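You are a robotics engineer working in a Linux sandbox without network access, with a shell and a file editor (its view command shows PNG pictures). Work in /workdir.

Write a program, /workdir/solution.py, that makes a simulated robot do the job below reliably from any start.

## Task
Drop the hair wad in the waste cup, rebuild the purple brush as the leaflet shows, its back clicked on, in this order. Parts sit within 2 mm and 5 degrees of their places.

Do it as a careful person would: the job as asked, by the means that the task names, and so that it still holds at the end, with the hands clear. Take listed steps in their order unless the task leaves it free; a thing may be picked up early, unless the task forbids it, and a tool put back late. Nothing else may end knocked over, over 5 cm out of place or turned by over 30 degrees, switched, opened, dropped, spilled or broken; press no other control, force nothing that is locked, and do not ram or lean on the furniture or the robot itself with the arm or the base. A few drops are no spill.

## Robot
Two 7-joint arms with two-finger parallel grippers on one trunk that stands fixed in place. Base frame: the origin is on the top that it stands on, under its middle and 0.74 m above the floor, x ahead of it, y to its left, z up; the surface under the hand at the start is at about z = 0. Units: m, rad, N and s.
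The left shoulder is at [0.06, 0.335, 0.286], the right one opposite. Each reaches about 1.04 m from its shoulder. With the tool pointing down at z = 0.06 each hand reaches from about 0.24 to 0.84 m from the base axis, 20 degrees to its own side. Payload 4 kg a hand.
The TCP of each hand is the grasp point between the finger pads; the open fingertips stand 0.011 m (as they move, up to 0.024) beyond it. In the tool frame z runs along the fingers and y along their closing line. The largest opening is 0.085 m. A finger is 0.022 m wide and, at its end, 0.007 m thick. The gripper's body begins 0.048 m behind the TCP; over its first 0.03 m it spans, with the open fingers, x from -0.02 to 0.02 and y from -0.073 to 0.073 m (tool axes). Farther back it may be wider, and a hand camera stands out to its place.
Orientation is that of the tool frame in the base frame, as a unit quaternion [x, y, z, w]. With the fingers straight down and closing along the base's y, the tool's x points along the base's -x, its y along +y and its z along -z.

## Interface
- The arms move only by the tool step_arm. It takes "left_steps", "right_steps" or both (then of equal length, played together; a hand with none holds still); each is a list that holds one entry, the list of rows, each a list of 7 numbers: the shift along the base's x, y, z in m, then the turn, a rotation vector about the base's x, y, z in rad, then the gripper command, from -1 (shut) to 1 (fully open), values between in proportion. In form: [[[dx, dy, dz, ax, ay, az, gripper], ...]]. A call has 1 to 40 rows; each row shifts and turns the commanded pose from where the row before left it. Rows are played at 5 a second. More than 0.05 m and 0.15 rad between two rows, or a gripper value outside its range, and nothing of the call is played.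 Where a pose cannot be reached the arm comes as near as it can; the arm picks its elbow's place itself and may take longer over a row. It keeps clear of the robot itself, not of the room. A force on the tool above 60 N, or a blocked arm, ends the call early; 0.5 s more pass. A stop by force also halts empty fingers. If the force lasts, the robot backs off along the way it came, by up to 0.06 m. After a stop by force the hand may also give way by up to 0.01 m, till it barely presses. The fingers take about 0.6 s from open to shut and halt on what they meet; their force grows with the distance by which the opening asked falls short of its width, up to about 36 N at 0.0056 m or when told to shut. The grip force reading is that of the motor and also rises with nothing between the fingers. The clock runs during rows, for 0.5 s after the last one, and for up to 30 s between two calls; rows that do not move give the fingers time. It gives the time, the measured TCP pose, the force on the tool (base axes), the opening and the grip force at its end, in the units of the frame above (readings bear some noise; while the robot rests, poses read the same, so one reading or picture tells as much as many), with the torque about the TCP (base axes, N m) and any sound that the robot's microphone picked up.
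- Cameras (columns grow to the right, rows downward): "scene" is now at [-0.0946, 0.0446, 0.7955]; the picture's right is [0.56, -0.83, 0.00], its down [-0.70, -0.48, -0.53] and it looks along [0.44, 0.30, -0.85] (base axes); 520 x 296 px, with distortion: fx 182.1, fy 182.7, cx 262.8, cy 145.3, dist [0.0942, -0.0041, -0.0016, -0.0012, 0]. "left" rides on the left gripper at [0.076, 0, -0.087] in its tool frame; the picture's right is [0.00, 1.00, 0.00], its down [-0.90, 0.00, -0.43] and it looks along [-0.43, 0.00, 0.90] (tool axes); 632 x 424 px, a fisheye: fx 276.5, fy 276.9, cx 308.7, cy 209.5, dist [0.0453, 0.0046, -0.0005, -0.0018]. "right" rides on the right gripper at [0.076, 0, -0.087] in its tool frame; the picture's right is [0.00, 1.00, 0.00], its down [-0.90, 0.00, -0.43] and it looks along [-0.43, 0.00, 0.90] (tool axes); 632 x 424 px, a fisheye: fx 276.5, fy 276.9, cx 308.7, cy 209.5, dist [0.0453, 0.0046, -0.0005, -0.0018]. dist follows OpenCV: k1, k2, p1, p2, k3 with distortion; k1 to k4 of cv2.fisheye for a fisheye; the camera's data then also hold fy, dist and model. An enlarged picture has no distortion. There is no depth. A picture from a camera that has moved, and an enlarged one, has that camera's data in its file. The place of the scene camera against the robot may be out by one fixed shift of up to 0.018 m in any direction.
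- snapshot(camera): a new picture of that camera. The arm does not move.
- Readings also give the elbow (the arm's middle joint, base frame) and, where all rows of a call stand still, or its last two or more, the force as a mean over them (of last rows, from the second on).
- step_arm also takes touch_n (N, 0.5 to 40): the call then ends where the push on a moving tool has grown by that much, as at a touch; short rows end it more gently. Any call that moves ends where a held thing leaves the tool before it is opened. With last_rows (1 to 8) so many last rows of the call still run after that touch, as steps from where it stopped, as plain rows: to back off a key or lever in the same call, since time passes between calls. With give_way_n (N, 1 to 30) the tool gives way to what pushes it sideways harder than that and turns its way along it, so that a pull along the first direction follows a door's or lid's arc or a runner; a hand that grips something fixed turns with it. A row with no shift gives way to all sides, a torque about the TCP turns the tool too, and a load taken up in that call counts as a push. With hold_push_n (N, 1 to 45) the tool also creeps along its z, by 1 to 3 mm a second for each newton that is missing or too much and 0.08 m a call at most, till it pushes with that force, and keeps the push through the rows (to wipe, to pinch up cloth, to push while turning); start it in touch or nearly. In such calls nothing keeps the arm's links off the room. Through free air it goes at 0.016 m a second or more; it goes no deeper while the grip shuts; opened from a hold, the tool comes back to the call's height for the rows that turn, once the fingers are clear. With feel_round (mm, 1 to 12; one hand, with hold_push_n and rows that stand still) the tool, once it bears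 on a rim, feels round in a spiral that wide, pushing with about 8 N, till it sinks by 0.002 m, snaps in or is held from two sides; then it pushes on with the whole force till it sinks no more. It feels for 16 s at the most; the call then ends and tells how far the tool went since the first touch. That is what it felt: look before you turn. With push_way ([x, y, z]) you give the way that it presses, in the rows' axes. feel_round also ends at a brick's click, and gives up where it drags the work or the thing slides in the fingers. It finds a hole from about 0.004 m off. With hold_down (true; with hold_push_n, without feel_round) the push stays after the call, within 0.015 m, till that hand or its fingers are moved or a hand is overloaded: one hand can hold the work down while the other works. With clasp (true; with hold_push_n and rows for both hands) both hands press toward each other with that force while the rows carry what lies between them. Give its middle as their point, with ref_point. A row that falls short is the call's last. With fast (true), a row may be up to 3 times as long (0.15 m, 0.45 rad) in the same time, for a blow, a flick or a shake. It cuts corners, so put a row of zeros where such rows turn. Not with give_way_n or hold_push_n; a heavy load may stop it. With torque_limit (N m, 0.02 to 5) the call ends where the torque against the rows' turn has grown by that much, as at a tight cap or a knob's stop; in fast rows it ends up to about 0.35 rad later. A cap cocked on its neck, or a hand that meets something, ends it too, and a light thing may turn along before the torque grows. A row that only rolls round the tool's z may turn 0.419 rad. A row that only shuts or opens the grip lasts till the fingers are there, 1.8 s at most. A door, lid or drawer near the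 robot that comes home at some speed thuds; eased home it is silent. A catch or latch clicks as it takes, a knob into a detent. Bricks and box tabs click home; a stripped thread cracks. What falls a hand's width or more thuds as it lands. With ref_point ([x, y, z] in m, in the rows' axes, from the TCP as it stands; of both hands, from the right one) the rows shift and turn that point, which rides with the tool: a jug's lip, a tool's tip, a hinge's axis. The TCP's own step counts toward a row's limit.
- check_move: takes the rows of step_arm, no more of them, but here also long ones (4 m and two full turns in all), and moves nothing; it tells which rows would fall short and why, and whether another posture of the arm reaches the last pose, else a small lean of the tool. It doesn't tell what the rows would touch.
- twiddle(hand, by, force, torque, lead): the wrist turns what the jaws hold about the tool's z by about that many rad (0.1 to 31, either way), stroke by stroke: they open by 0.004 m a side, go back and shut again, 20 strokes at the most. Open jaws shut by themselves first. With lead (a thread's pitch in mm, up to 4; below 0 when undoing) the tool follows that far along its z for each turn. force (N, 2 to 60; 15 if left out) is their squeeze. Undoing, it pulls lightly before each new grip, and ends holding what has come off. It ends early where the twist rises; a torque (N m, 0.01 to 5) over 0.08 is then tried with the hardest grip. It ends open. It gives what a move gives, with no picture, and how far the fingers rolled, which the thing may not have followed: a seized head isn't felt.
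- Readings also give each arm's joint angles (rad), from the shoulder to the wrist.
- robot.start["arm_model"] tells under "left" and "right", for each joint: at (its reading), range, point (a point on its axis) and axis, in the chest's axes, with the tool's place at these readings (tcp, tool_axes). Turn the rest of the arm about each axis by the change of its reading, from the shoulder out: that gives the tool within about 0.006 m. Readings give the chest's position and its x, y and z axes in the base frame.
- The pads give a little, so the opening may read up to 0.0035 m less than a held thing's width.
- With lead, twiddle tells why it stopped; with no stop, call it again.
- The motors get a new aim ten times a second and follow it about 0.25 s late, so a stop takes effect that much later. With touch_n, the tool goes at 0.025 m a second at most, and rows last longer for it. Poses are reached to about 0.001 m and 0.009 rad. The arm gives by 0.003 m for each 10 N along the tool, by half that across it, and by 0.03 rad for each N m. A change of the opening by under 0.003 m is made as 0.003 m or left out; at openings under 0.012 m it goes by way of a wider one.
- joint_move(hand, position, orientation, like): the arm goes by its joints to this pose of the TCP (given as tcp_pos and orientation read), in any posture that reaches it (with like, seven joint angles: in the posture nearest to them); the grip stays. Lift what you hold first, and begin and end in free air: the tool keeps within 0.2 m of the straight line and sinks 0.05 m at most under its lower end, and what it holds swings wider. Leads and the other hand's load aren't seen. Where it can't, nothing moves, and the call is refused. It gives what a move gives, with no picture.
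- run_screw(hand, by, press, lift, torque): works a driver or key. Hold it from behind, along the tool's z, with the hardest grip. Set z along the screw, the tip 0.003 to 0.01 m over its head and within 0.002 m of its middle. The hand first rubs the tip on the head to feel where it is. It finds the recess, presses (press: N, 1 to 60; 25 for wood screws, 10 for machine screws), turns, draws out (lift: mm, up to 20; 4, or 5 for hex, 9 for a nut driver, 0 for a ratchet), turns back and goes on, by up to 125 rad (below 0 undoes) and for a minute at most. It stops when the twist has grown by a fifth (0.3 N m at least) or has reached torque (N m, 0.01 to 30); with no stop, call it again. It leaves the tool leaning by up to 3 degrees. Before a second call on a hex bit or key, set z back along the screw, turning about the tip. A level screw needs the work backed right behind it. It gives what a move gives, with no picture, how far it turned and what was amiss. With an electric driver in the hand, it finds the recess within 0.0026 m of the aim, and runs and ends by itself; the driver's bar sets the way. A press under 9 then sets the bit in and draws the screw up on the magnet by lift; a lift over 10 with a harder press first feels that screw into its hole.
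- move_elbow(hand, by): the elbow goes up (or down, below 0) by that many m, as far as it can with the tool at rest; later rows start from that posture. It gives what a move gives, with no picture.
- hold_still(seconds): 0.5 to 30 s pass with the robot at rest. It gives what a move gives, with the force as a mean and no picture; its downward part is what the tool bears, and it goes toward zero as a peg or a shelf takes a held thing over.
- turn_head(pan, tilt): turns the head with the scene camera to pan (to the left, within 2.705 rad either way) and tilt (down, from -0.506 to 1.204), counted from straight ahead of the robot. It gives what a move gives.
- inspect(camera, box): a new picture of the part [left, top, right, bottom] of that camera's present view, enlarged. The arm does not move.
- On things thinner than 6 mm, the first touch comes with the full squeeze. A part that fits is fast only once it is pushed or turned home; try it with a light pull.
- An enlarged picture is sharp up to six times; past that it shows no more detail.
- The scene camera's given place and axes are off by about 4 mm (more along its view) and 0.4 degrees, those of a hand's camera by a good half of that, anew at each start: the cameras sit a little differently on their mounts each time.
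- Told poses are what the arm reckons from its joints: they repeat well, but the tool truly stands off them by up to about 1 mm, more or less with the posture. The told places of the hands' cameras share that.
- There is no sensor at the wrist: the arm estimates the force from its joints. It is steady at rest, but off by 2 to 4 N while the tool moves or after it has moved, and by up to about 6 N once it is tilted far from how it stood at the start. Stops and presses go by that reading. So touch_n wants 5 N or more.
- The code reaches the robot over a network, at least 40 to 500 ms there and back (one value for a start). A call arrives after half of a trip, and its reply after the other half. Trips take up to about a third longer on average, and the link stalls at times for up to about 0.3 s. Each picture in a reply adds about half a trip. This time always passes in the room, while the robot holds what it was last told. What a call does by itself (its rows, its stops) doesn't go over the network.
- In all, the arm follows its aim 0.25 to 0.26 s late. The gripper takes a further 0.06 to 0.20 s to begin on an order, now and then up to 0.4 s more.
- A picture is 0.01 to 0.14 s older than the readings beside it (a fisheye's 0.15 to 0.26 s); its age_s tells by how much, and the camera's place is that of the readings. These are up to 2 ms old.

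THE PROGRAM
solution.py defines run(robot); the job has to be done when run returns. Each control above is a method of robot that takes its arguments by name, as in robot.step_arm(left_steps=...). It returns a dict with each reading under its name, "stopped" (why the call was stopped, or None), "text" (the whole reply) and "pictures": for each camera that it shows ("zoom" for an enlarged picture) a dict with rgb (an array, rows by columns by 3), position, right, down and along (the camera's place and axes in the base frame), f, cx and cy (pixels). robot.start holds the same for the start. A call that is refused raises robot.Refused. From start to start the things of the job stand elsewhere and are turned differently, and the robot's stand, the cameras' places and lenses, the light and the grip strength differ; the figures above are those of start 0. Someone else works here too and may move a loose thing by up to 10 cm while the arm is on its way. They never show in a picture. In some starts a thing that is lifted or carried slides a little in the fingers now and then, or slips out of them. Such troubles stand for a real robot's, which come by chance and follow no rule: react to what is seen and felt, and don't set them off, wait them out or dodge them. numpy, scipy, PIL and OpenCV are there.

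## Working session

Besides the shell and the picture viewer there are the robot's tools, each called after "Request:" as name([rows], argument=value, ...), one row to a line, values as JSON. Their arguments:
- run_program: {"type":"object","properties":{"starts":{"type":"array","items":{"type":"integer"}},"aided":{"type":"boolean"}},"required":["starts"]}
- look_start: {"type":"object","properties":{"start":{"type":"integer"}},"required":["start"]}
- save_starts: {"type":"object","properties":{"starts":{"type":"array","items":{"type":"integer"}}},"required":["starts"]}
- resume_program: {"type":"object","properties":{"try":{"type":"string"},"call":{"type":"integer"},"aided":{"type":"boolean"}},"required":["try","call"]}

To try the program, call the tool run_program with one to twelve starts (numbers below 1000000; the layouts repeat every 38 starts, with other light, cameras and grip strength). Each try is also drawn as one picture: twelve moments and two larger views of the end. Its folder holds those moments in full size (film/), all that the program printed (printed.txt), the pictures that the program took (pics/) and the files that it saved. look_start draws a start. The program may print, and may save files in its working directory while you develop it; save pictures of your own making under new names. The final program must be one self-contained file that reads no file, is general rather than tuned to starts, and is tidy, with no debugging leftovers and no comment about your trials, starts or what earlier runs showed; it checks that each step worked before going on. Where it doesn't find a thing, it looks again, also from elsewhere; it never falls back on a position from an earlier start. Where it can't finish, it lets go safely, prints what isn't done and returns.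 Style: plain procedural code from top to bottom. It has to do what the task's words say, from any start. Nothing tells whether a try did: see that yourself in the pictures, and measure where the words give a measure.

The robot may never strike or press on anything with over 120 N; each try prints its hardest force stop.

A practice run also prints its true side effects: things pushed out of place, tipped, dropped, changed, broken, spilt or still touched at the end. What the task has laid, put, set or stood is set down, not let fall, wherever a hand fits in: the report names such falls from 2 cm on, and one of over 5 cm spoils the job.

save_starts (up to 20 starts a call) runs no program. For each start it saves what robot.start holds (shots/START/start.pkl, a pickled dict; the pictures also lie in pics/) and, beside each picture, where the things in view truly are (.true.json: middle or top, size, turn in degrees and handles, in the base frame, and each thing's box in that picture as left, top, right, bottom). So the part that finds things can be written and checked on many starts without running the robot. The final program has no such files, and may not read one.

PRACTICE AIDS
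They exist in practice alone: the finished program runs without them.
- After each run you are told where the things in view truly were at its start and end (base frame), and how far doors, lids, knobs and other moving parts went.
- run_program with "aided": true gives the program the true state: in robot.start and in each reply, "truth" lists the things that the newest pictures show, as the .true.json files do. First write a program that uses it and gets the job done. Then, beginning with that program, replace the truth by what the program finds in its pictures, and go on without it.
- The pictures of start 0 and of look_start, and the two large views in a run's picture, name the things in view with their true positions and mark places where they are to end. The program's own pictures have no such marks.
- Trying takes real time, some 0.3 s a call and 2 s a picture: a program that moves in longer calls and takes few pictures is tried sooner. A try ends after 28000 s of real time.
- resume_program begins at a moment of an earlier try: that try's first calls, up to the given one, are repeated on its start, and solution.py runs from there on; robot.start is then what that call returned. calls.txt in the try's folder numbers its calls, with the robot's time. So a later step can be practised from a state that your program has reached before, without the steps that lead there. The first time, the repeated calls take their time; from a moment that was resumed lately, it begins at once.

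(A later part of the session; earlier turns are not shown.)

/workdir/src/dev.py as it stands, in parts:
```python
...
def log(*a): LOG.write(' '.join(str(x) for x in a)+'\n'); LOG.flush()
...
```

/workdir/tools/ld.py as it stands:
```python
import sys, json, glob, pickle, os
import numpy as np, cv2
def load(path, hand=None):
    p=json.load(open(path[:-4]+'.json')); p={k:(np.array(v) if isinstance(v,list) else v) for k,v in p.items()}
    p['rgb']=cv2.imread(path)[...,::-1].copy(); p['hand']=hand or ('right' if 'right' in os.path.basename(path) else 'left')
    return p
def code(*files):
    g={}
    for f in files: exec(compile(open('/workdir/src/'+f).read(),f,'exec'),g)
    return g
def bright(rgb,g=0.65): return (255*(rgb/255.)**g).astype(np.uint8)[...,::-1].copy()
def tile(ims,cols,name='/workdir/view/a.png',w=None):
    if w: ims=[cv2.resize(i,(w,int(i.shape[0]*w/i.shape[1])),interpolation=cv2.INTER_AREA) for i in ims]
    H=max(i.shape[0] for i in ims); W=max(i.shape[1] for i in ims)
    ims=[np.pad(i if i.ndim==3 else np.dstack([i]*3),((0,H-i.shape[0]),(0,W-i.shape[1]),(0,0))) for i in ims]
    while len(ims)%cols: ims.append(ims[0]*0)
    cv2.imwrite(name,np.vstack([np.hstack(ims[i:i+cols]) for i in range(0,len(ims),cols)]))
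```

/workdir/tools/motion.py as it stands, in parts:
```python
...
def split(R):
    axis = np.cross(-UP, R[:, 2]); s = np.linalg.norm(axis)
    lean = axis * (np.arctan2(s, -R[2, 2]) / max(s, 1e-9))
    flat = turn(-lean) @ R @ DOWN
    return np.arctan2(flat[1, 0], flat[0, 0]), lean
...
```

Request:
run_program(starts=[2,4,8,10,16,21,22,25], aided=true)

```text
start 2: the program ran to its end; ended at 694 s after 476 calls; force stops 0; side effects: none; picture: runs/022_start2/film.png
truly, at the start (base frame, m): hair wad middle [0.423, 0.665, 0.051], turned 0.0 degrees; waste cup top [0.38, 0.773, 0.016], turned -90.0 degrees; red brush cushion middle [0.389, 0.09, 0.014], turned 91.0 degrees; pin row middle [0.402, 0.555, 0.027], turned 0.0 degrees; pin row middle [0.402, 0.513, 0.027], turned 0.0 degrees; pin row middle [0.402, 0.471, 0.027], turned 0.0 degrees; pin row middle [0.402, 0.429, 0.027], turned 0.0 degrees; pin row middle [0.402, 0.387, 0.027], turned 0.0 degrees; pin row middle [0.402, 0.345, 0.027], turned 0.0 degrees; pin row middle [0.402, 0.303, 0.027], turned 0.0 degrees; pin row middle [0.402, 0.261, 0.027], turned 0.0 degrees; pin row middle [0.402, 0.219, 0.027], turned 0.0 degrees; pin row middle [0.402, 0.177, 0.027], turned 0.0 degrees; purple brush back middle [0.275, 0.144, 0.019], turned -92.0 degrees; brush leaflet middle [0.598, 0.564, 0.133], turned -87.0 degrees; purple brush handle middle [0.295, 0.455, 0.043], turned -90.0 degrees
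truly, at the end (base frame, m): waste cup top [0.38, 0.773, 0.016], turned -90.0 degrees; red brush cushion middle [0.295, 0.52, 0.04], turned 90.0 degrees; pin row middle [0.275, 0.52, 0.032], turned 90.0 degrees; pin row middle [0.279, 0.52, 0.032], turned 90.0 degrees; pin row middle [0.284, 0.52, 0.032], turned 90.0 degrees; pin row middle [0.289, 0.522, 0.048], turned 88.0 degrees; pin row middle [0.402, 0.372, 0.021], turned 0.0 degrees; pin row middle [0.402, 0.345, 0.027], turned 0.0 degrees; pin row middle [0.402, 0.303, 0.027], turned 0.0 degrees; pin row middle [0.402, 0.261, 0.027], turned 0.0 degrees; pin row middle [0.402, 0.219, 0.027], turned 0.0 degrees; pin row middle [0.402, 0.177, 0.027], turned 0.0 degrees; purple brush back middle [0.275, 0.144, 0.019], turned -92.0 degrees; hairbrush middle [0.349, 0.667, 0.029], turned 0.0 degrees; purple brush handle middle [0.294, 0.456, 0.043], turned -90.0 degrees; brush board middle [0.35, 0.475, 0.023], turned -90.0 degrees
fit_rows: a pin row does not go into its slot
fit_rows: a pin row does not go into its slot
fit_rows: a pin row does not go into its slot
fit_rows: the left hand missed its grip
fit_rows: the left hand missed its grip
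Not done: fitting the pin rows, clicking the back on

start 4: the program ran to its end; ended at 223 s after 160 calls; force stops 0; side effects: none; picture: runs/022_start4/film.png
truly, at the start (base frame, m): hair wad middle [0.373, 0.615, 0.051], turned 0.0 degrees; waste cup top [0.33, 0.723, 0.016], turned -90.0 degrees; red brush cushion middle [0.178, 0.258, 0.02], turned 28.0 degrees; pin row middle [0.352, 0.505, 0.027], turned 0.0 degrees; pin row middle [0.352, 0.463, 0.027], turned 0.0 degrees; pin row middle [0.352, 0.421, 0.027], turned 0.0 degrees; pin row middle [0.352, 0.379, 0.027], turned 0.0 degrees; pin row middle [0.352, 0.337, 0.027], turned 0.0 degrees; pin row middle [0.352, 0.295, 0.027], turned 0.0 degrees; pin row middle [0.352, 0.253, 0.027], turned 0.0 degrees; pin row middle [0.352, 0.211, 0.027], turned 0.0 degrees; pin row middle [0.352, 0.169, 0.027], turned 0.0 degrees; pin row middle [0.352, 0.127, 0.027], turned 0.0 degrees; purple brush back middle [0.153, 0.129, 0.015], turned 159.0 degrees; brush leaflet middle [0.583, 0.478, 0.133], turned -89.0 degrees; waste cup middle [0.33, 0.723, 0.042], turned -90.0 degrees
truly, at the end (base frame, m): hair wad middle [0.331, 0.719, 0.027], turned 6.0 degrees; waste cup top [0.33, 0.723, 0.016], turned -90.0 degrees; red brush cushion middle [0.178, 0.258, 0.02], turned 28.0 degrees; pin row middle [0.352, 0.505, 0.027], turned 0.0 degrees; pin row middle [0.352, 0.463, 0.027], turned 0.0 degrees; pin row middle [0.352, 0.421, 0.027], turned 0.0 degrees; pin row middle [0.352, 0.379, 0.027], turned 0.0 degrees; pin row middle [0.352, 0.337, 0.027], turned 0.0 degrees; pin row middle [0.352, 0.295, 0.027], turned 0.0 degrees; pin row middle [0.352, 0.253, 0.027], turned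 0.0 degrees; pin row middle [0.352, 0.211, 0.027], turned 0.0 degrees; pin row middle [0.352, 0.169, 0.027], turned 0.0 degrees; pin row middle [0.352, 0.127, 0.027], turned 0.0 degrees; purple brush back middle [0.153, 0.129, 0.015], turned 159.0 degrees; purple brush handle middle [0.245, 0.405, 0.043], turned -90.0 degrees; hairbrush middle [0.301, 0.616, 0.029], turned 0.0 degrees
fit_cushion: the right hand missed its grip
fit_cushion: the right hand missed its grip
fit_cushion: the right hand missed its grip
fit_cushion: the right hand missed its grip
fit_cushion: the right hand missed its grip
Not done: fitting the cushion, fitting the pin rows, clicking the back on

start 8: the program ran to its end; ended at 831 s after 539 calls; force stops 0; side effects: none; picture: runs/022_start8/film.png
truly, at the start (base frame, m): hair wad middle [0.373, 0.615, 0.051], turned 0.0 degrees; waste cup top [0.33, 0.723, 0.016], turned -90.0 degrees; red brush cushion middle [0.221, 0.234, 0.02], turned 67.0 degrees; pin row middle [0.352, 0.505, 0.027], turned 0.0 degrees; pin row middle [0.352, 0.463, 0.027], turned 0.0 degrees; pin row middle [0.352, 0.421, 0.027], turned 0.0 degrees; pin row middle [0.352, 0.379, 0.027], turned 0.0 degrees; pin row middle [0.352, 0.337, 0.027], turned 0.0 degrees; pin row middle [0.352, 0.295, 0.027], turned 0.0 degrees; pin row middle [0.352, 0.253, 0.027], turned 0.0 degrees; pin row middle [0.352, 0.211, 0.027], turned 0.0 degrees; pin row middle [0.352, 0.169, 0.027], turned 0.0 degrees; pin row middle [0.352, 0.127, 0.027], turned 0.0 degrees; purple brush back middle [0.192, 0.109, 0.019], turned -167.0 degrees; hairbrush middle [0.3, 0.615, 0.029], turned 0.0 degrees; purple brush handle middle [0.245, 0.405, 0.043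], turned -90.0 degrees
truly, at the end (base frame, m): purple brush back middle [0.246, 0.468, 0.05], turned -90.0 degrees; hairbrush middle [0.3, 0.614, 0.029], turned 0.0 degrees; brush board middle [0.3, 0.425, 0.023], turned -90.0 degrees; purple brush handle middle [0.245, 0.404, 0.048], turned -90.0 degrees; yellow t-shirt middle [0.153, -0.135, 0.035], its own corners (two of the hem, then the upper outer ends) [[0.073, -0.129, 0.002], [0.152, -0.109, 0.001], [0.171, -0.233, 0.001], [0.093, -0.062, 0.003]], the middle of its top edge [0.246, -0.187, 0.002], 18% lying open; brush leaflet middle [0.595, 0.317, 0.133], turned -89.0 degrees
fit_rows: the row slipped out
fit_back: the back did not click on
fit_back: the back did not click on
fit_back: the back did not click on
fit_back: the back did not click on
fit_back: the back did not click on
Not done: clicking the back on

start 10: the program ran to its end; ended at 821 s after 545 calls; force stops 0; side effects: none; picture: runs/022_start10/film.png
truly, at the start (base frame, m): hair wad middle [0.423, 0.615, 0.051], turned 0.0 degrees; waste cup top [0.38, 0.723, 0.016], turned -90.0 degrees; red brush cushion middle [0.224, 0.217, 0.018], turned 100.0 degrees; pin row middle [0.402, 0.505, 0.027], turned 0.0 degrees; pin row middle [0.402, 0.463, 0.027], turned 0.0 degrees; pin row middle [0.402, 0.421, 0.027], turned 0.0 degrees; pin row middle [0.402, 0.379, 0.027], turned 0.0 degrees; pin row middle [0.402, 0.337, 0.027], turned 0.0 degrees; pin row middle [0.402, 0.295, 0.027], turned 0.0 degrees; pin row middle [0.402, 0.253, 0.027], turned 0.0 degrees; pin row middle [0.402, 0.211, 0.027], turned 0.0 degrees; pin row middle [0.402, 0.169, 0.027], turned 0.0 degrees; pin row middle [0.402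, 0.127, 0.027], turned 0.0 degrees; purple brush back middle [0.255, 0.1, 0.019], turned 140.0 degrees; purple brush handle middle [0.295, 0.405, 0.043], turned -90.0 degrees; brush board middle [0.35, 0.425, 0.023], turned -90.0 degrees
truly, at the end (base frame, m): purple brush back middle [0.295, 0.468, 0.05], turned -90.0 degrees; hairbrush middle [0.349, 0.616, 0.029], turned 0.0 degrees; waste cup middle [0.381, 0.723, 0.042], turned -90.0 degrees; purple brush handle middle [0.295, 0.404, 0.048], turned -90.0 degrees; brush board middle [0.35, 0.425, 0.023], turned -90.0 degrees; yellow t-shirt middle [0.203, -0.135, 0.035], its own corners (two of the hem, then the upper outer ends) [[0.123, -0.129, 0.002], [0.202, -0.109, 0.001], [0.221, -0.233, 0.001], [0.143, -0.062, 0.003]], the middle of its top edge [0.296, -0.187, 0.002], 18% lying open; brush leaflet middle [0.607, 0.465, 0.133], turned -95.0 degrees
fit_cushion: the right hand missed its grip
fit_back: the back did not click on
fit_back: the back did not click on
fit_back: the back did not click on
fit_back: the back did not click on
fit_back: the back did not click on
Not done: clicking the back on

start 16: the program ran to its end; ended at 876 s after 558 calls; force stops 0; side effects: none; picture: runs/022_start16/film.png
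truly, at the start (base frame, m): hair wad middle [0.373, 0.615, 0.051], turned 0.0 degrees; waste cup top [0.33, 0.723, 0.016], turned -90.0 degrees; red brush cushion middle [0.309, 0.076, 0.02], turned -14.0 degrees; pin row middle [0.352, 0.505, 0.027], turned 0.0 degrees; pin row middle [0.352, 0.463, 0.027], turned 0.0 degrees; pin row middle [0.352, 0.421, 0.027], turned 0.0 degrees; pin row middle [0.352, 0.379, 0.027], turned 0.0 degrees; pin row middle [0.352, 0.337, 0.027], turned 0.0 degrees; pin row middle [0.352, 0.295, 0.027], turned 0.0 degrees; pin row middle [0.352, 0.253, 0.027], turned 0.0 degrees; pin row middle [0.352, 0.211, 0.027], turned 0.0 degrees; pin row middle [0.352, 0.169, 0.027], turned 0.0 degrees; pin row middle [0.352, 0.127, 0.027], turned 0.0 degrees; purple brush back middle [0.184, 0.074, 0.015], turned -118.0 degrees; brush leaflet middle [0.591, 0.437, 0.133], turned -88.0 degrees; brush board middle [0.3, 0.425, 0.023], turned -90.0 degrees
truly, at the end (base frame, m): purple brush back middle [0.247, 0.467, 0.052], turned -90.0 degrees; hairbrush middle [0.299, 0.616, 0.029], turned 0.0 degrees; brush board middle [0.3, 0.425, 0.023], turned -90.0 degrees; purple brush handle middle [0.246, 0.403, 0.048], turned -91.0 degrees; brush leaflet middle [0.591, 0.437, 0.133], turned -88.0 degrees; yellow t-shirt middle [0.153, -0.135, 0.035], its own corners (two of the hem, then the upper outer ends) [[0.073, -0.129, 0.002], [0.152, -0.109, 0.001], [0.171, -0.233, 0.001], [0.093, -0.062, 0.003]], the middle of its top edge [0.246, -0.187, 0.002], 18% lying open
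return_brush: the left arm was stopped on its way
fit_back: the back did not click on
fit_back: the back did not click on
fit_back: the back did not click on
fit_back: the back did not click on
fit_back: the back did not click on
Not done: clicking the back on

start 21: the program ran to its end; ended at 474 s after 315 calls; force stops 0; side effects: none; picture: runs/022_start21/film.png
truly, at the start (base frame, m): hair wad middle [0.423, 0.665, 0.051], turned 0.0 degrees; waste cup top [0.38, 0.773, 0.016], turned -90.0 degrees; red brush cushion middle [0.269, 0.309, 0.02], turned -28.0 degrees; pin row middle [0.402, 0.555, 0.027], turned 0.0 degrees; pin row middle [0.402, 0.513, 0.027], turned 0.0 degrees; pin row middle [0.402, 0.471, 0.027], turned 0.0 degrees; pin row middle [0.402, 0.429, 0.027], turned 0.0 degrees; pin row middle [0.402, 0.387, 0.027], turned 0.0 degrees; pin row middle [0.402, 0.345, 0.027], turned 0.0 degrees; pin row middle [0.402, 0.303, 0.027], turned 0.0 degrees; pin row middle [0.402, 0.261, 0.027], turned 0.0 degrees; pin row middle [0.402, 0.219, 0.027], turned 0.0 degrees; pin row middle [0.402, 0.177, 0.027], turned 0.0 degrees; purple brush back middle [0.238, 0.153, 0.017], turned 89.0 degrees; purple brush handle middle [0.295, 0.455, 0.043], turned -90.0 degrees; yellow t-shirt middle [0.203, -0.085, 0.035], its own corners (two of the hem, then the upper outer ends) [[0.123, -0.079, 0.002], [0.202, -0.059, 0.001], [0.221, -0.183, 0.001], [0.143, -0.012, 0.003]], the middle of its top edge [0.296, -0.137, 0.002], 18% lying open
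truly, at the end (base frame, m): waste cup top [0.38, 0.773, 0.016], turned -90.0 degrees; red brush cushion middle [0.296, 0.52, 0.04], turned -90.0 degrees; pin row middle [0.276, 0.52, 0.032], turned 90.0 degrees; pin row middle [0.281, 0.52, 0.032], turned 90.0 degrees; pin row middle [0.285, 0.519, 0.032], turned 90.0 degrees; pin row middle [0.289, 0.52, 0.032], turned 90.0 degrees; pin row middle [0.381, 0.42, 0.024], turned 14.0 degrees; pin row middle [0.402, 0.345, 0.027], turned 0.0 degrees; pin row middle [0.402, 0.303, 0.027], turned 0.0 degrees; pin row middle [0.402, 0.261, 0.027], turned 0.0 degrees; pin row middle [0.402, 0.219, 0.027], turned 0.0 degrees; pin row middle [0.402, 0.177, 0.027], turned 0.0 degrees; purple brush back middle [0.238, 0.153, 0.017], turned 89.0 degrees; hairbrush middle [0.35, 0.666, 0.029], turned 0.0 degrees; purple brush handle middle [0.295, 0.455, 0.043], turned -90.0 degrees; brush board middle [0.35, 0.475, 0.023], turned -90.0 degrees
fit_cushion: the left hand missed its grip
fit_rows: the left arm was stopped on its way
fit_rows: the left hand missed its grip
fit_rows: the left hand missed its grip
fit_rows: the left hand missed its grip
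fit_rows: the left hand missed its grip
Not done: fitting the pin rows, clicking the back on

start 22: the program ran to its end; ended at 145 s after 88 calls; force stops 0; side effects: none; picture: runs/022_start22/film.png
truly, at the start (base frame, m): hair wad middle [0.446, 0.564, 0.051], turned 11.0 degrees; waste cup top [0.38, 0.673, 0.016], turned -90.0 degrees; red brush cushion middle [0.302, 0.148, 0.02], turned -103.0 degrees; pin row middle [0.402, 0.455, 0.027], turned 0.0 degrees; pin row middle [0.402, 0.413, 0.027], turned 0.0 degrees; pin row middle [0.402, 0.371, 0.027], turned 0.0 degrees; pin row middle [0.402, 0.329, 0.027], turned 0.0 degrees; pin row middle [0.402, 0.287, 0.027], turned 0.0 degrees; pin row middle [0.402, 0.245, 0.027], turned 0.0 degrees; pin row middle [0.402, 0.203, 0.027], turned 0.0 degrees; pin row middle [0.402, 0.161, 0.027], turned 0.0 degrees; pin row middle [0.402, 0.119, 0.027], turned 0.0 degrees; pin row middle [0.402, 0.077, 0.027], turned 0.0 degrees; purple brush back middle [0.233, 0.029, 0.015], turned -18.0 degrees; hairbrush middle [0.375, 0.55, 0.029], turned 11.0 degrees; purple brush handle middle [0.295, 0.355, 0.043], turned -90.0 degrees
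truly, at the end (base frame, m): hair wad middle [0.452, 0.504, 0.051], turned 1.0 degrees; waste cup top [0.38, 0.673, 0.016], turned -90.0 degrees; red brush cushion middle [0.302, 0.148, 0.02], turned -103.0 degrees; pin row middle [0.402, 0.455, 0.027], turned 0.0 degrees; pin row middle [0.402, 0.413, 0.027], turned 0.0 degrees; pin row middle [0.402, 0.371, 0.027], turned 0.0 degrees; pin row middle [0.402, 0.329, 0.027], turned 0.0 degrees; pin row middle [0.402, 0.287, 0.027], turned 0.0 degrees; pin row middle [0.402, 0.245, 0.027], turned 0.0 degrees; pin row middle [0.402, 0.203, 0.027], turned 0.0 degrees; pin row middle [0.402, 0.161, 0.027], turned 0.0 degrees; pin row middle [0.402, 0.119, 0.027], turned 0.0 degrees; pin row middle [0.402, 0.077, 0.027], turned 0.0 degrees; purple brush back middle [0.233, 0.029, 0.015], turned -18.0 degrees; waste cup middle [0.38, 0.673, 0.042], turned -90.0 degrees; hairbrush middle [0.38, 0.503, 0.029], turned 1.0 degrees
bin_wad: the left arm was stopped on its way
bin_wad: no room to grip the brush
bin_wad: no room to grip the brush
bin_wad: no room to grip the brush
bin_wad: no room to grip the brush
Not done: dropping the hair wad in the cup, putting the yellow brush back, fitting the cushion, fitting the pin rows, clicking the back on

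start 25: the program ran to its end; ended at 859 s after 560 calls; force stops 0; side effects: none; picture: runs/022_start25/film.png
truly, at the start (base frame, m): hair wad middle [0.291, 0.578, 0.051], turned 179.0 degrees; waste cup top [0.33, 0.723, 0.016], turned -90.0 degrees; red brush cushion middle [0.164, 0.223, 0.017], turned 23.0 degrees; pin row middle [0.352, 0.505, 0.027], turned 0.0 degrees; pin row middle [0.352, 0.463, 0.027], turned 0.0 degrees; pin row middle [0.352, 0.421, 0.027], turned 0.0 degrees; pin row middle [0.352, 0.379, 0.027], turned 0.0 degrees; pin row middle [0.352, 0.337, 0.027], turned 0.0 degrees; pin row middle [0.352, 0.295, 0.027], turned 0.0 degrees; pin row middle [0.352, 0.253, 0.027], turned 0.0 degrees; pin row middle [0.352, 0.211, 0.027], turned 0.0 degrees; pin row middle [0.352, 0.169, 0.027], turned 0.0 degrees; pin row middle [0.352, 0.127, 0.027], turned 0.0 degrees; purple brush back middle [0.202, 0.126, 0.019], turned -175.0 degrees; hairbrush middle [0.363, 0.576, 0.029], turned 179.0 degrees; waste cup middle [0.33, 0.723, 0.042], turned -90.0 degrees
truly, at the end (base frame, m): hair wad middle [0.332, 0.721, 0.027], turned 9.0 degrees; purple brush back middle [0.245, 0.468, 0.05], turned -90.0 degrees; hairbrush middle [0.362, 0.574, 0.029], turned 178.0 degrees; waste cup middle [0.33, 0.723, 0.042], turned -90.0 degrees; brush board middle [0.3, 0.425, 0.023], turned -90.0 degrees; purple brush handle middle [0.245, 0.404, 0.048], turned -90.0 degrees; yellow t-shirt middle [0.153, -0.135, 0.035], its own corners (two of the hem, then the upper outer ends) [[0.073, -0.129, 0.002], [0.152, -0.109, 0.001], [0.171, -0.233, 0.001], [0.093, -0.061, 0.003]], the middle of its top edge [0.246, -0.187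, 0.002], 18% lying open; brush leaflet middle [0.587, 0.38, 0.133], turned -90.0 degrees
fit_back: the back did not click on
fit_back: the back did not click on
fit_back: the back did not click on
fit_back: the back did not click on
fit_back: the back did not click on
Not done: clicking the back on
```

```bash
cd /workdir; for s in 8 10 25; do echo == $s; awk '/fit_rows None/{f=1} f' runs/022_start$s/log.txt | head -24 | cut -c1-190; tail -1 runs/022_start$s/log.txt; done; grep -h heard runs/022_*/log.txt
```

```text
== 8
#362 t547 fit_rows None
#365 t552 search back [190.0 108.0 20.0] y12.0 t0.0 s0.88 T[([192, 109, 19], -167.0, 0)]
#367 t553 fit back [190.7 108.0 18.0] y12.6 t2.1 share 1.00 guess [190.0 108.0 20.0] y12.0 t0.0 T[([192, 109, 19], -167.0, 0)]
#367 t553 lying [190.7 108.0 19.4] y12.6 t2.1
#371 t560 close_on left [193.2 108.8 37.2] y12.7 t170.1 w0.058
   moved #376 purple brush back [0.192, 0.109, 0.019] [0.169, 0.47, 0.087] -90.0 2
#376 t567 fit back [169.6 470.5 87.0] y89.5 t0.8 share 0.80 guess [169.4 468.9 86.7] y90.0 t0.2 T[([169, 470, 87], -90.0, 2)]
  #380 stop stopped in row 6 (left hand): the force on the tool changed  [0.2451, 0.4706, 0.0662] 0.058 0.2497
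#380 t574 sink True
  #385 heard snap
  #385 stop stopped in row 28 (left hand): the force on the tool changed [0.2458, 0.4634, 0.0791] 0.0 0.2497
  #389 stop stopped in row 29 (left hand): the force on the tool changed [0.2458, 0.4935, 0.0783] 0.0 0.2497
  #393 stop stopped in row 27 (left hand): the force on the tool changed [0.2458, 0.4339, 0.0797] 0.0 0.2497
#394 SETBACK in fit_back the back did not click on
#394 t605 put_back None
   moved #397 purple brush back [0.169, 0.47, 0.087] [0.245, 0.47, 0.047] -90.0 0
#397 t607 search back [244.3 469.2 48.0] y90.0 t0.0 s0.86 T[([245, 470, 47], -90.0, 0)]
#399 t608 fit back [245.3 470.7 48.0] y90.0 t0.7 share 0.86 guess [244.3 469.2 48.0] y90.0 t0.0 T[([245, 470, 47], -90.0, 0)]
#399 t608 lying [245.3 470.7 47.3] y90.0 t0.7
#403 t616 close_on left [245.4 474.0 65.4] y90.1 t167.8 w0.058
   moved #408 red brush cushion [0.245, 0.47, 0.04] [0.171, 0.468, 0.079] 90.0 1
   moved #408 purple brush back [0.245, 0.47, 0.047] [0.171, 0.468, 0.087] -90.0 1
   moved #408 purple brush handle [0.245, 0.405, 0.043] [0.171, 0.403, 0.082] -90.0 1
#408 t620 fit back [170.9 470.6 87.0] y90.1 t0.4 share 0.74 guess [170.1 468.6 86.5] y90.1 t0.1 T[([171, 468, 87], -90.0, 1)]
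wall {'step_arm': 1188, 'joint_move': 19, 'snapshot': 54, 'inspect': 67} cpu 13
== 10
#370 t546 fit_rows None
#373 t552 search back [255.4 100.4 20.0] y140.0 t0.0 s0.93 T[([255, 100, 19], 140.0, 0)]
#375 t554 fit back [254.4 100.8 18.2] y140.2 t2.6 share 1.00 guess [255.4 100.4 20.0] y140.0 t0.0 T[([255, 100, 19], 140.0, 0)]
#375 t554 lying [254.4 100.8 21.2] y140.2 t2.6
#379 t560 close_on left [256.7 99.0 39.8] y-39.8 t170.9 w0.058
   moved #384 purple brush back [0.255, 0.1, 0.019] [0.22, 0.471, 0.084] -90.0 2
#384 t567 fit back [221.1 472.8 85.3] y89.3 t0.8 share 0.70 guess [220.2 469.7 86.1] y89.9 t0.1 T[([220, 471, 84], -90.0, 2)]
  #388 stop stopped in row 5 (left hand): the force on the tool changed  [0.295, 0.4717, 0.0713] 0.058 0.2503
  #390 stop stopped in row 5 (left hand): the force on the tool changed  [0.2947, 0.4713, 0.0714] 0.058 0.2503
  #393 stop stopped in row 5 (left hand): the force on the tool changed  [0.2939, 0.4715, 0.0715] 0.058 0.2503
  #396 stop stopped in row 5 (left hand): the force on the tool changed  [0.2955, 0.4715, 0.0716] 0.058 0.2503
  #399 stop stopped in row 6 (left hand): the force on the tool changed  [0.2944, 0.4718, 0.0692] 0.058 0.2503
#399 t587 sink True
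  #404 heard snap
  #404 stop stopped in row 28 (left hand): the force on the tool changed [0.2965, 0.4648, 0.079] 0.0 0.2503
  #408 stop stopped in row 29 (left hand): the force on the tool changed [0.2962, 0.4947, 0.0783] 0.0 0.2503
  #412 stop stopped in row 29 (left hand): the force on the tool changed [0.2963, 0.4347, 0.0798] 0.0 0.2503
#413 SETBACK in fit_back the back did not click on
#413 t617 put_back None
   moved #416 purple brush back [0.22, 0.471, 0.084] [0.295, 0.47, 0.047] -90.0 0
#416 t619 search back [295.5 470.5 48.0] y90.0 t0.0 s0.87 T[([295, 470, 47], -90.0, 0)]
#418 t620 fit back [295.4 471.9 47.5] y90.0 t0.3 share 0.87 guess [295.5 470.5 48.0] y90.0 t0.0 T[([295, 470, 47], -90.0, 0)]
#418 t620 lying [295.4 471.9 47.2] y90.0 t0.3
#422 t627 close_on left [295.3 475.9 64.4] y90.2 t167.8 w0.058
wall {'step_arm': 1196, 'joint_move': 20, 'snapshot': 57, 'inspect': 67} cpu 14
== 25
#373 t567 fit_rows None
#376 t572 search back [199.4 125.8 20.0] y4.0 t0.0 s0.92 T[([201, 126, 19], -175.0, 0)]
#378 t574 fit back [199.8 125.2 18.1] y4.3 t2.2 share 1.00 guess [199.4 125.8 20.0] y4.0 t0.0 T[([201, 126, 19], -175.0, 0)]
#378 t574 lying [199.8 125.2 19.6] y4.3 t2.2
#382 t580 close_on left [203.5 125.0 37.7] y4.4 t170.3 w0.058
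   moved #387 purple brush back [0.201, 0.126, 0.019] [0.17, 0.472, 0.087] -90.0 2
#387 t588 fit back [169.3 473.1 87.8] y89.8 t0.8 share 0.75 guess [168.9 470.4 87.0] y90.1 t0.2 T[([170, 472, 87], -90.0, 2)]
  #391 stop stopped in row 6 (left hand): the force on the tool changed  [0.2448, 0.4718, 0.0667] 0.058 0.25
#391 t595 sink True
  #396 heard snap
  #396 stop stopped in row 28 (left hand): the force on the tool changed [0.2452, 0.4645, 0.0789] 0.0 0.25
  #400 stop stopped in row 29 (left hand): the force on the tool changed [0.2455, 0.4947, 0.0781] 0.0 0.25
  #404 stop stopped in row 27 (left hand): the force on the tool changed [0.2451, 0.4348, 0.0792] 0.0 0.25
#405 SETBACK in fit_back the back did not click on
#405 t626 put_back None
   moved #408 purple brush back [0.17, 0.472, 0.087] [0.245, 0.47, 0.047] -89.0 0
#408 t628 search back [243.5 469.0 48.0] y91.0 t0.0 s0.88 T[([245, 470, 47], -89.0, 0)]
#410 t630 fit back [244.2 468.2 47.1] y90.8 t2.7 share 0.95 guess [243.5 469.0 48.0] y91.0 t0.0 T[([245, 470, 47], -89.0, 0)]
#410 t630 lying [244.2 468.2 49.1] y90.8 t2.7
#414 t636 close_on left [244.5 471.3 67.9] y90.5 t171.1 w0.058
   moved #419 red brush cushion [0.245, 0.469, 0.04] [0.17, 0.47, 0.077] 90.0 3
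   moved #419 purple brush back [0.245, 0.47, 0.047] [0.17, 0.471, 0.085] -90.0 3
   moved #419 purple brush handle [0.245, 0.405, 0.043] [0.169, 0.406, 0.083] -90.0 3
#419 t641 fit back [168.9 473.7 84.6] y90.4 t3.6 share 0.78 guess [168.6 469.6 86.6] y90.2 t0.3 T[([170, 471, 85], -90.0, 3)]
wall {'step_arm': 1262, 'joint_move': 18, 'snapshot': 56, 'inspect': 71} cpu 14
  #55 heard pop
  #404 heard snap
  #55 heard pop
  #79 heard thud
  #420 heard snap
  #58 heard pop
  #58 heard pop
  #54 heard pop
  #396 heard snap
  #55 heard pop
  #55 heard pop
  #385 heard snap
```

```bash
cd /workdir; echo == 22; sed -n '7,22p' runs/022_start22/log.txt | cut -c1-200; echo == 16; awk '/bin_wad None/{f=1} /return_brush None/{print; exit} f' runs/022_start16/log.txt | cut -c1-200; echo == 8; grep -B7 -A10 "SETBACK in sink\|SETBACK in fit_rows" runs/022_start8/log.txt | cut -c1-220; echo == 21; grep -m1 -B7 -A10 "SETBACK in fit_rows" runs/022_start21/log.txt | cut -c1-220
```

```text
== 22
#10 t28 search back [241.0 32.0 20.0] y161.0 t0.0 s0.89 T[([233, 29, 15], -18.0, 11)]
#22 t46 fit frame [295.0 419.2 39.9] y89.9 t0.0 share 0.97 [ 0.6  3.6 -1.8 -2.3 -0.6  2.4] T[([295, 355, 43], -90.0, 0)]
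#22 t46 get_ready None
#25 t52 search brush [375.0 549.0 26.0] y11.0 t0.0 s0.65 T[([375, 550, 29], 11.0, 0)]
#27 t53 wad_on True 0.77
#30 t59 free_spot [ 0.474 -0.081  0.   ]
#33 t66 search brush [376.0 549.0 26.0] y11.0 t0.0 s0.64 T[([375, 550, 29], 11.0, 0)]
#37 t74 close_on left [363.6 546.4 41.6] y11.0 t179.7 w0.0195
  #38 stop stopped in row 6 (left hand): the held thing left the tool;  [0.382, 0.4299, 0.1048] 0.0 0.2501
#39 SETBACK in bin_wad the left arm was stopped on its way
#40 t77 put_back None
   moved #43 hair wad [0.446, 0.564, 0.051] [0.452, 0.504, 0.051] 1.0 0
   moved #43 hairbrush [0.375, 0.55, 0.029] [0.38, 0.503, 0.029] 1.0 0
#43 t80 search brush [382.0 501.0 26.0] y0.0 t0.0 s0.63 T[([380, 503, 29], 1.0, 0)]
#46 t84 search brush [381.0 502.0 26.0] y2.0 t0.0 s0.60 T[([380, 503, 29], 1.0, 0)]
#48 t85 wad_on True 0.77
== 16
#71 t135 bin_wad None
#74 t141 search brush [425.3 -29.6 14.0] y0.0 t0.0 s0.67 T[([426, -30, 17], 0.0, 0)]
#78 t148 close_on left [413.7 -29.0 28.9] y0.1 t179.5 w0.0195
  #79 heard thud
  #79 stop stopped in row 5 (left hand): the held thing left the tool;  [0.3981, 0.0457, 0.1049] 0.0 0.2502
#80 SETBACK in return_brush the left arm was stopped on its way
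#81 t151 put_back None
#84 t157 search brush None s0.25 T[([426, -30, 17], 0.0, 0)]
   moved #87 hairbrush [0.426, -0.03, 0.017] [0.413, -0.02, 0.017] -4.0 0
#87 t161 search brush [415.0 -19.9 14.0] y-5.0 t0.0 s0.73 T[([413, -20, 17], -4.0, 0)]
#90 t164 search brush [413.0 -20.9 14.0] y-5.0 t0.0 s0.64 T[([413, -20, 17], -4.0, 0)]
#94 t172 close_on left [400.9 -19.6 29.0] y-4.9 t179.7 w0.0195
  #97 stop stopped in row 9 (left hand): the force on the tool changed  [0.2874, 0.6153, 0.0409] 0.0195 0.2503
   moved #102 hairbrush [0.413, -0.02, 0.017] [0.299, 0.616, 0.029] 0.0 0
#102 t186 search brush [299.0 616.0 26.0] y1.0 t0.0 s0.69 T[([299, 616, 29], 0.0, 0)]
#102 t186 return_brush None
== 8
#188 t311 fit_ends d[-1.1 -0.2 -0.9] r[ 0.8  1.3 -0.1] s[0.5  0.47 0.2 ] c[236.3 467.1  71.3] t1.6 T([236, 469, 72], 90.0, 1)
  #190 stop stopped in row 6 (left hand): the force on the tool changed  [0.2342, 0.4751, 0.0914] 0.0035 0.2497
#192 t318 sink True
#198 t323 slot_states fffeeeeeee []
#202 t329 match 0.42 [353.0 378.2 42.9] y-0.1 t0.0 T([352, 379, 27], 0.0, 0)
#206 t335 close_on left [358.7 377.5 60.7] y-0.0 t167.9 w0.004
  #207 stop stopped in row 3 (left hand): the held thing left the tool;  [0.3581, 0.3783, 0.0863] 0.0 0.2497
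#208 SETBACK in fit_rows the row slipped out
#209 t341 put_back None
#213 t344 slot_states fffeeeeeee []
#217 t350 match 0.42 [352.6 378.2 42.9] y-0.1 t0.0 T([352, 379, 27], 0.0, 0)
#221 t356 close_on left [357.7 377.7 60.7] y0.0 t167.8 w0.0035
#225 t362 fit_ends d[-1.8 -0.1 -0.5] r[ 1.2  0.5 -0. ] s[0.49 0.45 0.21] c[240.3 466.   72.5] t1.6 T([240, 468, 73], 90.0, 2)
#227 t366 sink True
#233 t372 slot_states ffffeeeeee []
#237 t378 match 0.45 [351.8 336.2 42.9] y-0.1 t0.0 T([352, 337, 27], 0.0, 0)
#241 t384 close_on left [357.3 336.1 61.4] y0.1 t168.1 w0.0035
#245 t390 fit_ends d[-0.5 -0.4 -0.3] r[ 1.2  0.7 -0. ] s[0.46 0.44 0.22] c[244.4 468.8  71.9] t1.3 T([244, 470, 72], 90.0, 2)
== 21
#234 t362 fit_ends d[ 0.8  0.2 -0.5] r[-1.5  0.4 -0.8] s[0.46 0.37 0.06] c[289.9 520.1  72.5] t1.4 T([291, 520, 73], 90.0, 2)
  #237 stop stopped in row 6 (left hand): the force on the tool changed  [0.2885, 0.5238, 0.0911] 0.0035 0.2493
#240 t370 sink True
#246 t376 slot_states ffffeeeeee []
#250 t382 match 0.44 [401.7 387.5 42.9] y-0.1 t0.0 T([402, 387, 27], 0.0, 0)
#254 t388 close_on left [406.7 388.0 61.2] y-0.3 t168.1 w0.0041
  #256 stop stopped in row 7 (left hand): the held thing left the tool;  [0.3645, 0.4385, 0.1056] 0.0 0.2493
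#257 SETBACK in fit_rows the left arm was stopped on its way
#258 t392 put_back None
#262 t397 slot_states ffffeeeeee [([381, 420, 24], 14.0, 62)]
#266 t403 match 0.42 [407.7 391.1 42.9] y0.4 t0.0 T([381, 420, 24], 14.0, 62)
#272 SETBACK in close_on the left hand missed its grip
#272 SETBACK in fit_rows the left hand missed its grip
#272 t411 put_back None
#276 t417 slot_states ffffeeeeee [([381, 420, 24], 14.0, 62)]
#280 t423 match 0.41 [407.7 391.1 42.9] y0.4 t0.0 T([381, 420, 24], 14.0, 62)
#286 SETBACK in close_on the left hand missed its grip
#286 SETBACK in fit_rows the left hand missed its grip
```

```bash
cd /workdir; echo == 2; awk '/slot_states fffe/{f=1} f' runs/022_start2/log.txt | grep -v " stop " | head -22 | cut -c1-200;  awk '/slot_states fffe/{f=1} f' runs/022_start2/log.txt | grep " stop " | head -10 | cut -c1-12,72-140; echo == 4; awk '/return_brush None/{f=1} f' runs/022_start4/log.txt | head -12 | cut -c1-200; echo == 10;  awk '/return_brush None/{f=1} /fit_cushion None/{exit} f' runs/022_start10/log.txt | cut -c1-200; echo == 21;  awk '/return_brush None/{f=1} /fit_cushion None/{exit} f' runs/022_start21/log.txt | cut -c1-200
```

```text
== 2
#206 t329 slot_states fffeeeeeee []
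#210 t335 match 0.45 [400.6 429.6 42.9] y-0.1 t0.0 T([402, 429, 27], 0.0, 0)
#214 t341 close_on left [405.7 429.3 60.9] y-0.5 t168.0 w0.0035
#218 t346 fit_ends d[ -7.2  -1.1 -16.6] r[-0.8 -3.   1.3] s[0.48 0.44 0.13] c[291.5 513.9  56.6] t3.0 T([291, 522, 73], 90.0, 2)
#247 t388 sink False
#250 t390 fit_ends d[ 0.4 -0.6  0.6] r[ 1.7 -0.7  0.8] s[0.49 0.3  0.17] c[289.8 519.9  72.7] t2.0 T([289, 528, 88], 88.0, 2)
#266 t420 sink False
#266 SETBACK in fit_rows a pin row does not go into its slot
#272 t432 put_back None
#276 t438 slot_states fffeeeeeee []
#280 t444 match 0.46 [402.6 429.2 42.9] y-0.1 t0.0 T([403, 429, 27], 0.0, 0)
#284 t449 close_on left [408.0 428.9 61.7] y0.0 t168.2 w0.0035
#288 t455 fit_ends d[ -9.9  -0.9 -18.4] r[ 0.4 -2.6  1.4] s[0.5  0.5  0.13] c[291.1 510.2  53.9] t2.6 T([290, 519, 72], 90.0, 1)
#291 t461 sink True
#297 t466 slot_states ffffeeeeee [([289, 527, 49], 89.0, 23)]
#301 t472 match 0.43 [400.5 387.6 42.9] y-0.1 t0.0 T([402, 387, 27], 0.0, 0)
#305 t478 close_on left [405.6 386.4 60.7] y-0.1 t168.1 w0.0035
#309 t484 fit_ends d[ 1.3  0.1 -0.5] r[ 0.5  0.6 -0.2] s[0.48 0.53 0.12] c[294.4 521.1  72.6] t0.8 T([295, 521, 73], 90.0, 0)
#332 t510 sink False
#335 t512 fit_ends d[ 0.4 -0.1  0.4] r[-0.2 -0.1 -0.1] s[0.48 0.53 0.12] c[294.5 520.5  72.9] t0.3 T([295, 520, 73], 90.0, 0)
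#356 t538 sink False
#356 SETBACK in fit_rows a pin row does not go into its slot
  #220 stop d [0.2881, 0.5344, 0.098] 0.0035 0.25
  #222 stop d [0.289, 0.5344, 0.0984] 0.0035 0.25
  #225 stop d [0.2877, 0.5343, 0.0977] 0.0035 0.25
  #231 stop d [0.2892, 0.5339, 0.0979] 0.0035 0.25
  #237 stop d [0.2882, 0.5349, 0.0974] 0.0035 0.25
  #239 stop d [0.2883, 0.5327, 0.0978] 0.0035 0.25
  #241 stop d [0.2875, 0.5347, 0.0977] 0.0035 0.25
  #247 stop d [0.2902, 0.5344, 0.0974] 0.0035 0.25
  #252 stop d [0.2876, 0.5343, 0.0977] 0.0035 0.25
  #254 stop d [0.2868, 0.5333, 0.0977] 0.0035 0.25
== 4
#86 t149 return_brush None
#89 t154 free_spot [ 0.426 -0.03   0.   ]
#93 t163 search back None s0.50 T[([153, 129, 15], 159.0, 8)]
#93 t163 search cushion [176.0 254.0 11.0] y24.0 t0.0 s0.79 T[([178, 258, 20], 28.0, 16)]
#95 t164 fit cushion [179.8 257.0 19.8] y27.7 t16.1 share 1.00 guess [176.0 254.0 11.0] y24.0 t0.0 T[([178, 258, 20], 28.0, 16)]
#95 t164 lying [179.8 257.0 20.4] y27.7 t16.1
  #97 !! right hand out of reach, approached as far as the arm can: row 3 (row 3: the arm would meet the robot's body; short by 0.001 m and 0.07 rad)
  #98 !! right hand out of reach, approached as far as the arm can: row 1 (row 1: the arm would meet the robot's body; short by 0.005 m and 0.017 rad)
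  #100 !! right hand out of reach, approached as far as the arm can: row 1 (row 1: the arm would meet the robot's body; short by 0.015 m and 0.0 rad)
#100 SETBACK in close_on the right hand missed its grip
#100 SETBACK in lay_out the right hand missed its grip
#100 SETBACK in fit_cushion the right hand missed its grip
== 10
#86 t158 return_brush None
#89 t163 search back None s0.22 T[([255, 100, 19], 140.0, 0)]
#89 t163 search cushion [225.4 220.0 11.0] y102.0 t0.0 s0.76 T[([224, 217, 18], 100.0, 23)]
#91 t164 fit cushion [224.4 217.8 14.9] y100.0 t18.5 share 0.93 guess [225.4 220.0 11.0] y102.0 t0.0 T[([224, 217, 18], 100.0, 23)]
#91 t164 lying [224.4 217.8 18.9] y100.0 t18.5
#94 t169 free_spot [ 0.475 -0.03   0.   ]
  #96 !! right hand out of reach, approached as far as the arm can: row 16 (row 16: the arm would meet the other arm; short by 0.005 m and 0.017 rad)
#98 t180 search back [254.7 102.1 20.0] y140.0 t0.0 s0.81 T[([255, 100, 19], 140.0, 0)]
#98 t180 search cushion [227.4 215.8 11.0] y104.0 t0.0 s0.71 T[([224, 217, 18], 100.0, 23)]
#100 t181 fit cushion [226.3 214.8 13.1] y100.0 t14.3 share 0.89 guess [227.4 215.8 11.0] y104.0 t0.0 T[([224, 217, 18], 100.0, 23)]
#100 t181 lying [226.3 214.8 20.6] y100.0 t14.3
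#106 SETBACK in close_on the right hand missed its grip
#106 SETBACK in lay_out the right hand missed its grip
#106 SETBACK in fit_cushion the right hand missed its grip
#106 t192 put_back None
   moved #110 red brush cushion [0.224, 0.217, 0.018] [0.206, 0.213, 0.014] 100.0 13
#110 t202 free_spot [ 0.475 -0.03   0.   ]
#114 t212 search back [254.4 102.4 20.0] y140.0 t0.0 s0.78 T[([255, 100, 19], 140.0, 0)]
#114 t212 search cushion [207.3 212.8 11.0] y101.0 t0.0 s0.75 T[([206, 213, 14], 100.0, 13)]
#116 t213 fit cushion [207.8 212.2 10.5] y100.0 t12.2 share 1.00 guess [207.3 212.8 11.0] y101.0 t0.0 T[([206, 213, 14], 100.0, 13)]
#116 t213 lying [207.8 212.2 15.1] y100.0 t12.2
#120 t220 close_on right [202.8 212.1 38.6] y99.9 t167.6 w0.0448
  #125 stop stopped in row 9 (right hand): the force on the tool changed [0.3392, 0.5998, 0.2495] 0.0504 0.0337
#128 t236 lay_out None
   moved #131 red brush cushion [0.206, 0.213, 0.014] [0.475, -0.029, 0.008] 90.0 0
#131 t241 search back None s0.05 T[([255, 100, 19], 140.0, 0)]
#131 t241 search cushion [475.7 -30.7 11.0] y89.0 t0.0 s0.85 T[([475, -29, 8], 90.0, 0)]
#133 t242 fit cushion [475.7 -28.1 8.3] y89.9 t1.0 share 1.00 guess [475.7 -30.7 11.0] y89.0 t0.0 T[([475, -29, 8], 90.0, 0)]
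#133 t242 lying [475.7 -28.1 8.7] y89.9 t1.0
#137 t248 close_on left [476.5 -23.8 33.7] y90.0 t167.2 w0.0444
   moved #142 red brush cushion [0.475, -0.029, 0.008] [0.221, 0.471, 0.079] 90.0 1
#142 t255 fit cushion [221.0 471.5 79.9] y89.7 t1.2 share 0.96 guess [219.8 471.6 79.8] y90.0 t0.1 T[([221, 471, 79], 90.0, 1)]
#145 t260 sink True
   moved #151 red brush cushion [0.221, 0.471, 0.079] [0.295, 0.469, 0.04] 90.0 0
#151 t265 fit cushion [295.5 469.6 40.4] y89.8 t0.7 share 0.89 guess [295.5 470.5 39.9] y89.9 t0.0 T[([295, 469, 40], 90.0, 0)]
#151 t265 fit cushion [295.5 469.6 39.9] y89.8 t0.0 share 0.87 guess [295.5 470.5 39.9] y89.9 t0.0 T[([295, 469, 40], 90.0, 0)]
#151 t265 cushion_sits True
== 21
#89 t162 return_brush None
#92 t167 free_spot [0.474 0.02  0.   ]
#96 t178 search back None s0.55 T[([238, 153, 17], 89.0, 11)]
#96 t178 search cushion [273.0 307.0 23.0] y152.0 t0.0 s0.84 T[([269, 309, 20], -28.0, 0)]
#98 t179 fit cushion [271.7 308.1 18.7] y151.9 t0.3 share 1.00 guess [273.0 307.0 23.0] y152.0 t0.0 T[([269, 309, 20], -28.0, 0)]
#98 t179 lying [271.7 308.1 20.2] y151.9 t0.3
#102 t186 close_on right [244.4 322.9 44.1] y151.6 t167.8 w0.0448
  #108 stop stopped in row 9 (right hand): the force on the tool changed [0.3416, 0.5987, 0.2503] 0.0505 0.0323
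#111 t204 lay_out None
   moved #114 red brush cushion [0.269, 0.309, 0.02] [0.475, 0.023, 0.008] -90.0 0
#114 t209 search back None s0.01 T[([238, 153, 17], 89.0, 11)]
#114 t209 search cushion [475.1 20.9 11.0] y89.0 t0.0 s0.84 T[([475, 23, 8], -90.0, 0)]
#116 t210 fit cushion [474.7 23.1 8.0] y89.8 t0.1 share 1.00 guess [475.1 20.9 11.0] y89.0 t0.0 T[([475, 23, 8], -90.0, 0)]
#116 t210 lying [474.7 23.1 8.1] y89.8 t0.1
#122 SETBACK in close_on the left hand missed its grip
#122 SETBACK in fit_cushion the left hand missed its grip
#122 t219 put_back None
   moved #125 red brush cushion [0.475, 0.023, 0.008] [0.546, -0.006, 0.008] -89.0 0
#125 t222 search back None s0.02 T[([238, 153, 17], 89.0, 11)]
#125 t222 search cushion [546.7 -3.9 11.0] y91.0 t0.0 s0.79 T[([546, -6, 8], -89.0, 0)]
#128 t224 search back None s0.01 T[([238, 153, 17], 89.0, 11)]
#128 t224 search cushion [545.7 -6.9 11.0] y92.0 t0.0 s0.83 T[([546, -6, 8], -89.0, 0)]
#130 t226 fit cushion [546.0 -5.5 8.3] y91.4 t0.1 share 1.00 guess [545.7 -6.9 11.0] y92.0 t0.0 T[([546, -6, 8], -89.0, 0)]
#130 t226 lying [546.0 -5.5 8.1] y91.4 t0.1
#134 t232 close_on left [545.9 -1.0 32.4] y91.5 t167.9 w0.0443
   moved #139 red brush cushion [0.546, -0.006, 0.008] [0.22, 0.52, 0.08] -90.0 1
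#139 t240 fit cushion [219.9 521.3 80.9] y89.8 t0.5 share 0.97 guess [220.0 521.7 79.6] y89.7 t0.2 T[([220, 520, 80], -90.0, 1)]
  #146 stop stopped in row 6 (left hand): the force on the tool changed  [0.2941, 0.5249, 0.0646] 0.0443 0.2493
#146 t249 sink True
   moved #152 red brush cushion [0.22, 0.52, 0.08] [0.295, 0.519, 0.04] -90.0 0
#152 t255 fit cushion [294.8 519.5 40.4] y89.7 t0.6 share 0.89 guess [294.9 520.2 39.9] y89.9 t0.0 T[([295, 519, 40], -90.0, 0)]
#152 t255 fit cushion [294.8 519.4 39.9] y89.8 t0.0 share 0.87 guess [294.9 520.2 39.9] y89.9 t0.0 T[([295, 519, 40], -90.0, 0)]
#152 t255 cushion_sits True
```

```bash
cd /workdir; cat >> tools/ld.py <<'E'
def pk(path):
    p=pickle.load(open(path,'rb'))
    if p['rgb'].ndim<3: p['rgb']=cv2.imdecode(p['rgb'],1)
    return p
def tr(p,key): return [(np.array(t['centre']),t.get('yaw'),t.get('tilt')) for k,v in p['truth'].items() if key in k for t in v if 'centre' in t]
def logged(pattern,word):
    for f in sorted(glob.glob(pattern+'/log.txt')):
        for l in open(f):
            w=l.split()
            if len(w)>2 and w[2]==word: yield os.path.dirname(f),int(w[0][1:]),l.strip()
E
python3 - <<'E'
import sys; sys.path.insert(0,'tools')
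from ld import *
import re
A=[];ims=[]
for d,n,l in logged('runs/022_*','fit_ends'):
    v=[float(x) for x in re.findall(r'-?\d+\.?\d*',l.split('fit_ends')[1])]
    A.append(v)
    if v[8]<0.16 and len(ims)<14: p=pk(f'{d}/p{n:03d}.pkl'); ims.append(bright(p['rgb'],.9)[:,270:370]); print(d,n,v[:9])
A=np.array(A); np.set_printoptions(precision=2,suppress=True)
ok=(np.abs(A[:,2])<4)&(np.abs(A[:,0])<4)
print(len(A),ok.sum(),'d,r mean',A[ok,:6].mean(0),'sd',A[ok,:6].std(0))
e=A[ok,9:12]-A[ok,13:16]; print('meas-truth',e.mean(0),e.std(0))
e2=e[:,1]-A[ok,0]; print('grasp-truth lengthwise',e2.mean(),e2.std())
tile(ims,14)
E
```

```text
runs/022_start2 198 [0.6, 0.3, -0.4, -0.7, 0.2, -0.4, 0.49, 0.44, 0.15]
runs/022_start2 218 [-7.2, -1.1, -16.6, -0.8, -3.0, 1.3, 0.48, 0.44, 0.13]
runs/022_start2 288 [-9.9, -0.9, -18.4, 0.4, -2.6, 1.4, 0.5, 0.5, 0.13]
runs/022_start2 309 [1.3, 0.1, -0.5, 0.5, 0.6, -0.2, 0.48, 0.53, 0.12]
runs/022_start2 335 [0.4, -0.1, 0.4, -0.2, -0.1, -0.1, 0.48, 0.53, 0.12]
runs/022_start2 378 [1.0, 1.4, -1.7, -6.0, 1.5, 1.3, 0.48, 0.3, 0.11]
runs/022_start21 234 [0.8, 0.2, -0.5, -1.5, 0.4, -0.8, 0.46, 0.37, 0.06]
runs/022_start25 212 [-0.2, -0.9, -0.4, 7.6, 0.9, -2.1, 0.45, 0.24, 0.15]
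runs/022_start25 239 [-0.0, 1.2, -0.3, -5.5, 0.9, 1.4, 0.45, 0.39, 0.15]
runs/022_start25 259 [1.8, 0.9, 0.1, 1.4, 1.9, 0.2, 0.44, 0.27, 0.15]
runs/022_start25 279 [-0.8, 0.6, -0.2, 0.8, 1.2, 0.3, 0.48, 0.36, 0.15]
runs/022_start25 303 [0.0, 0.9, -0.8, 0.3, 1.0, 0.1, 0.45, 0.47, 0.14]
55 50 d,r mean [-0.17 -0.   -0.51  0.22  0.69  0.05] sd [1.1  0.58 0.48 2.09 0.5  0.52]
meas-truth [ 0.   -0.85 -0.68] [0.57 1.29 2.13]
grasp-truth lengthwise -0.6839999999999944 1.6258364001337937
```

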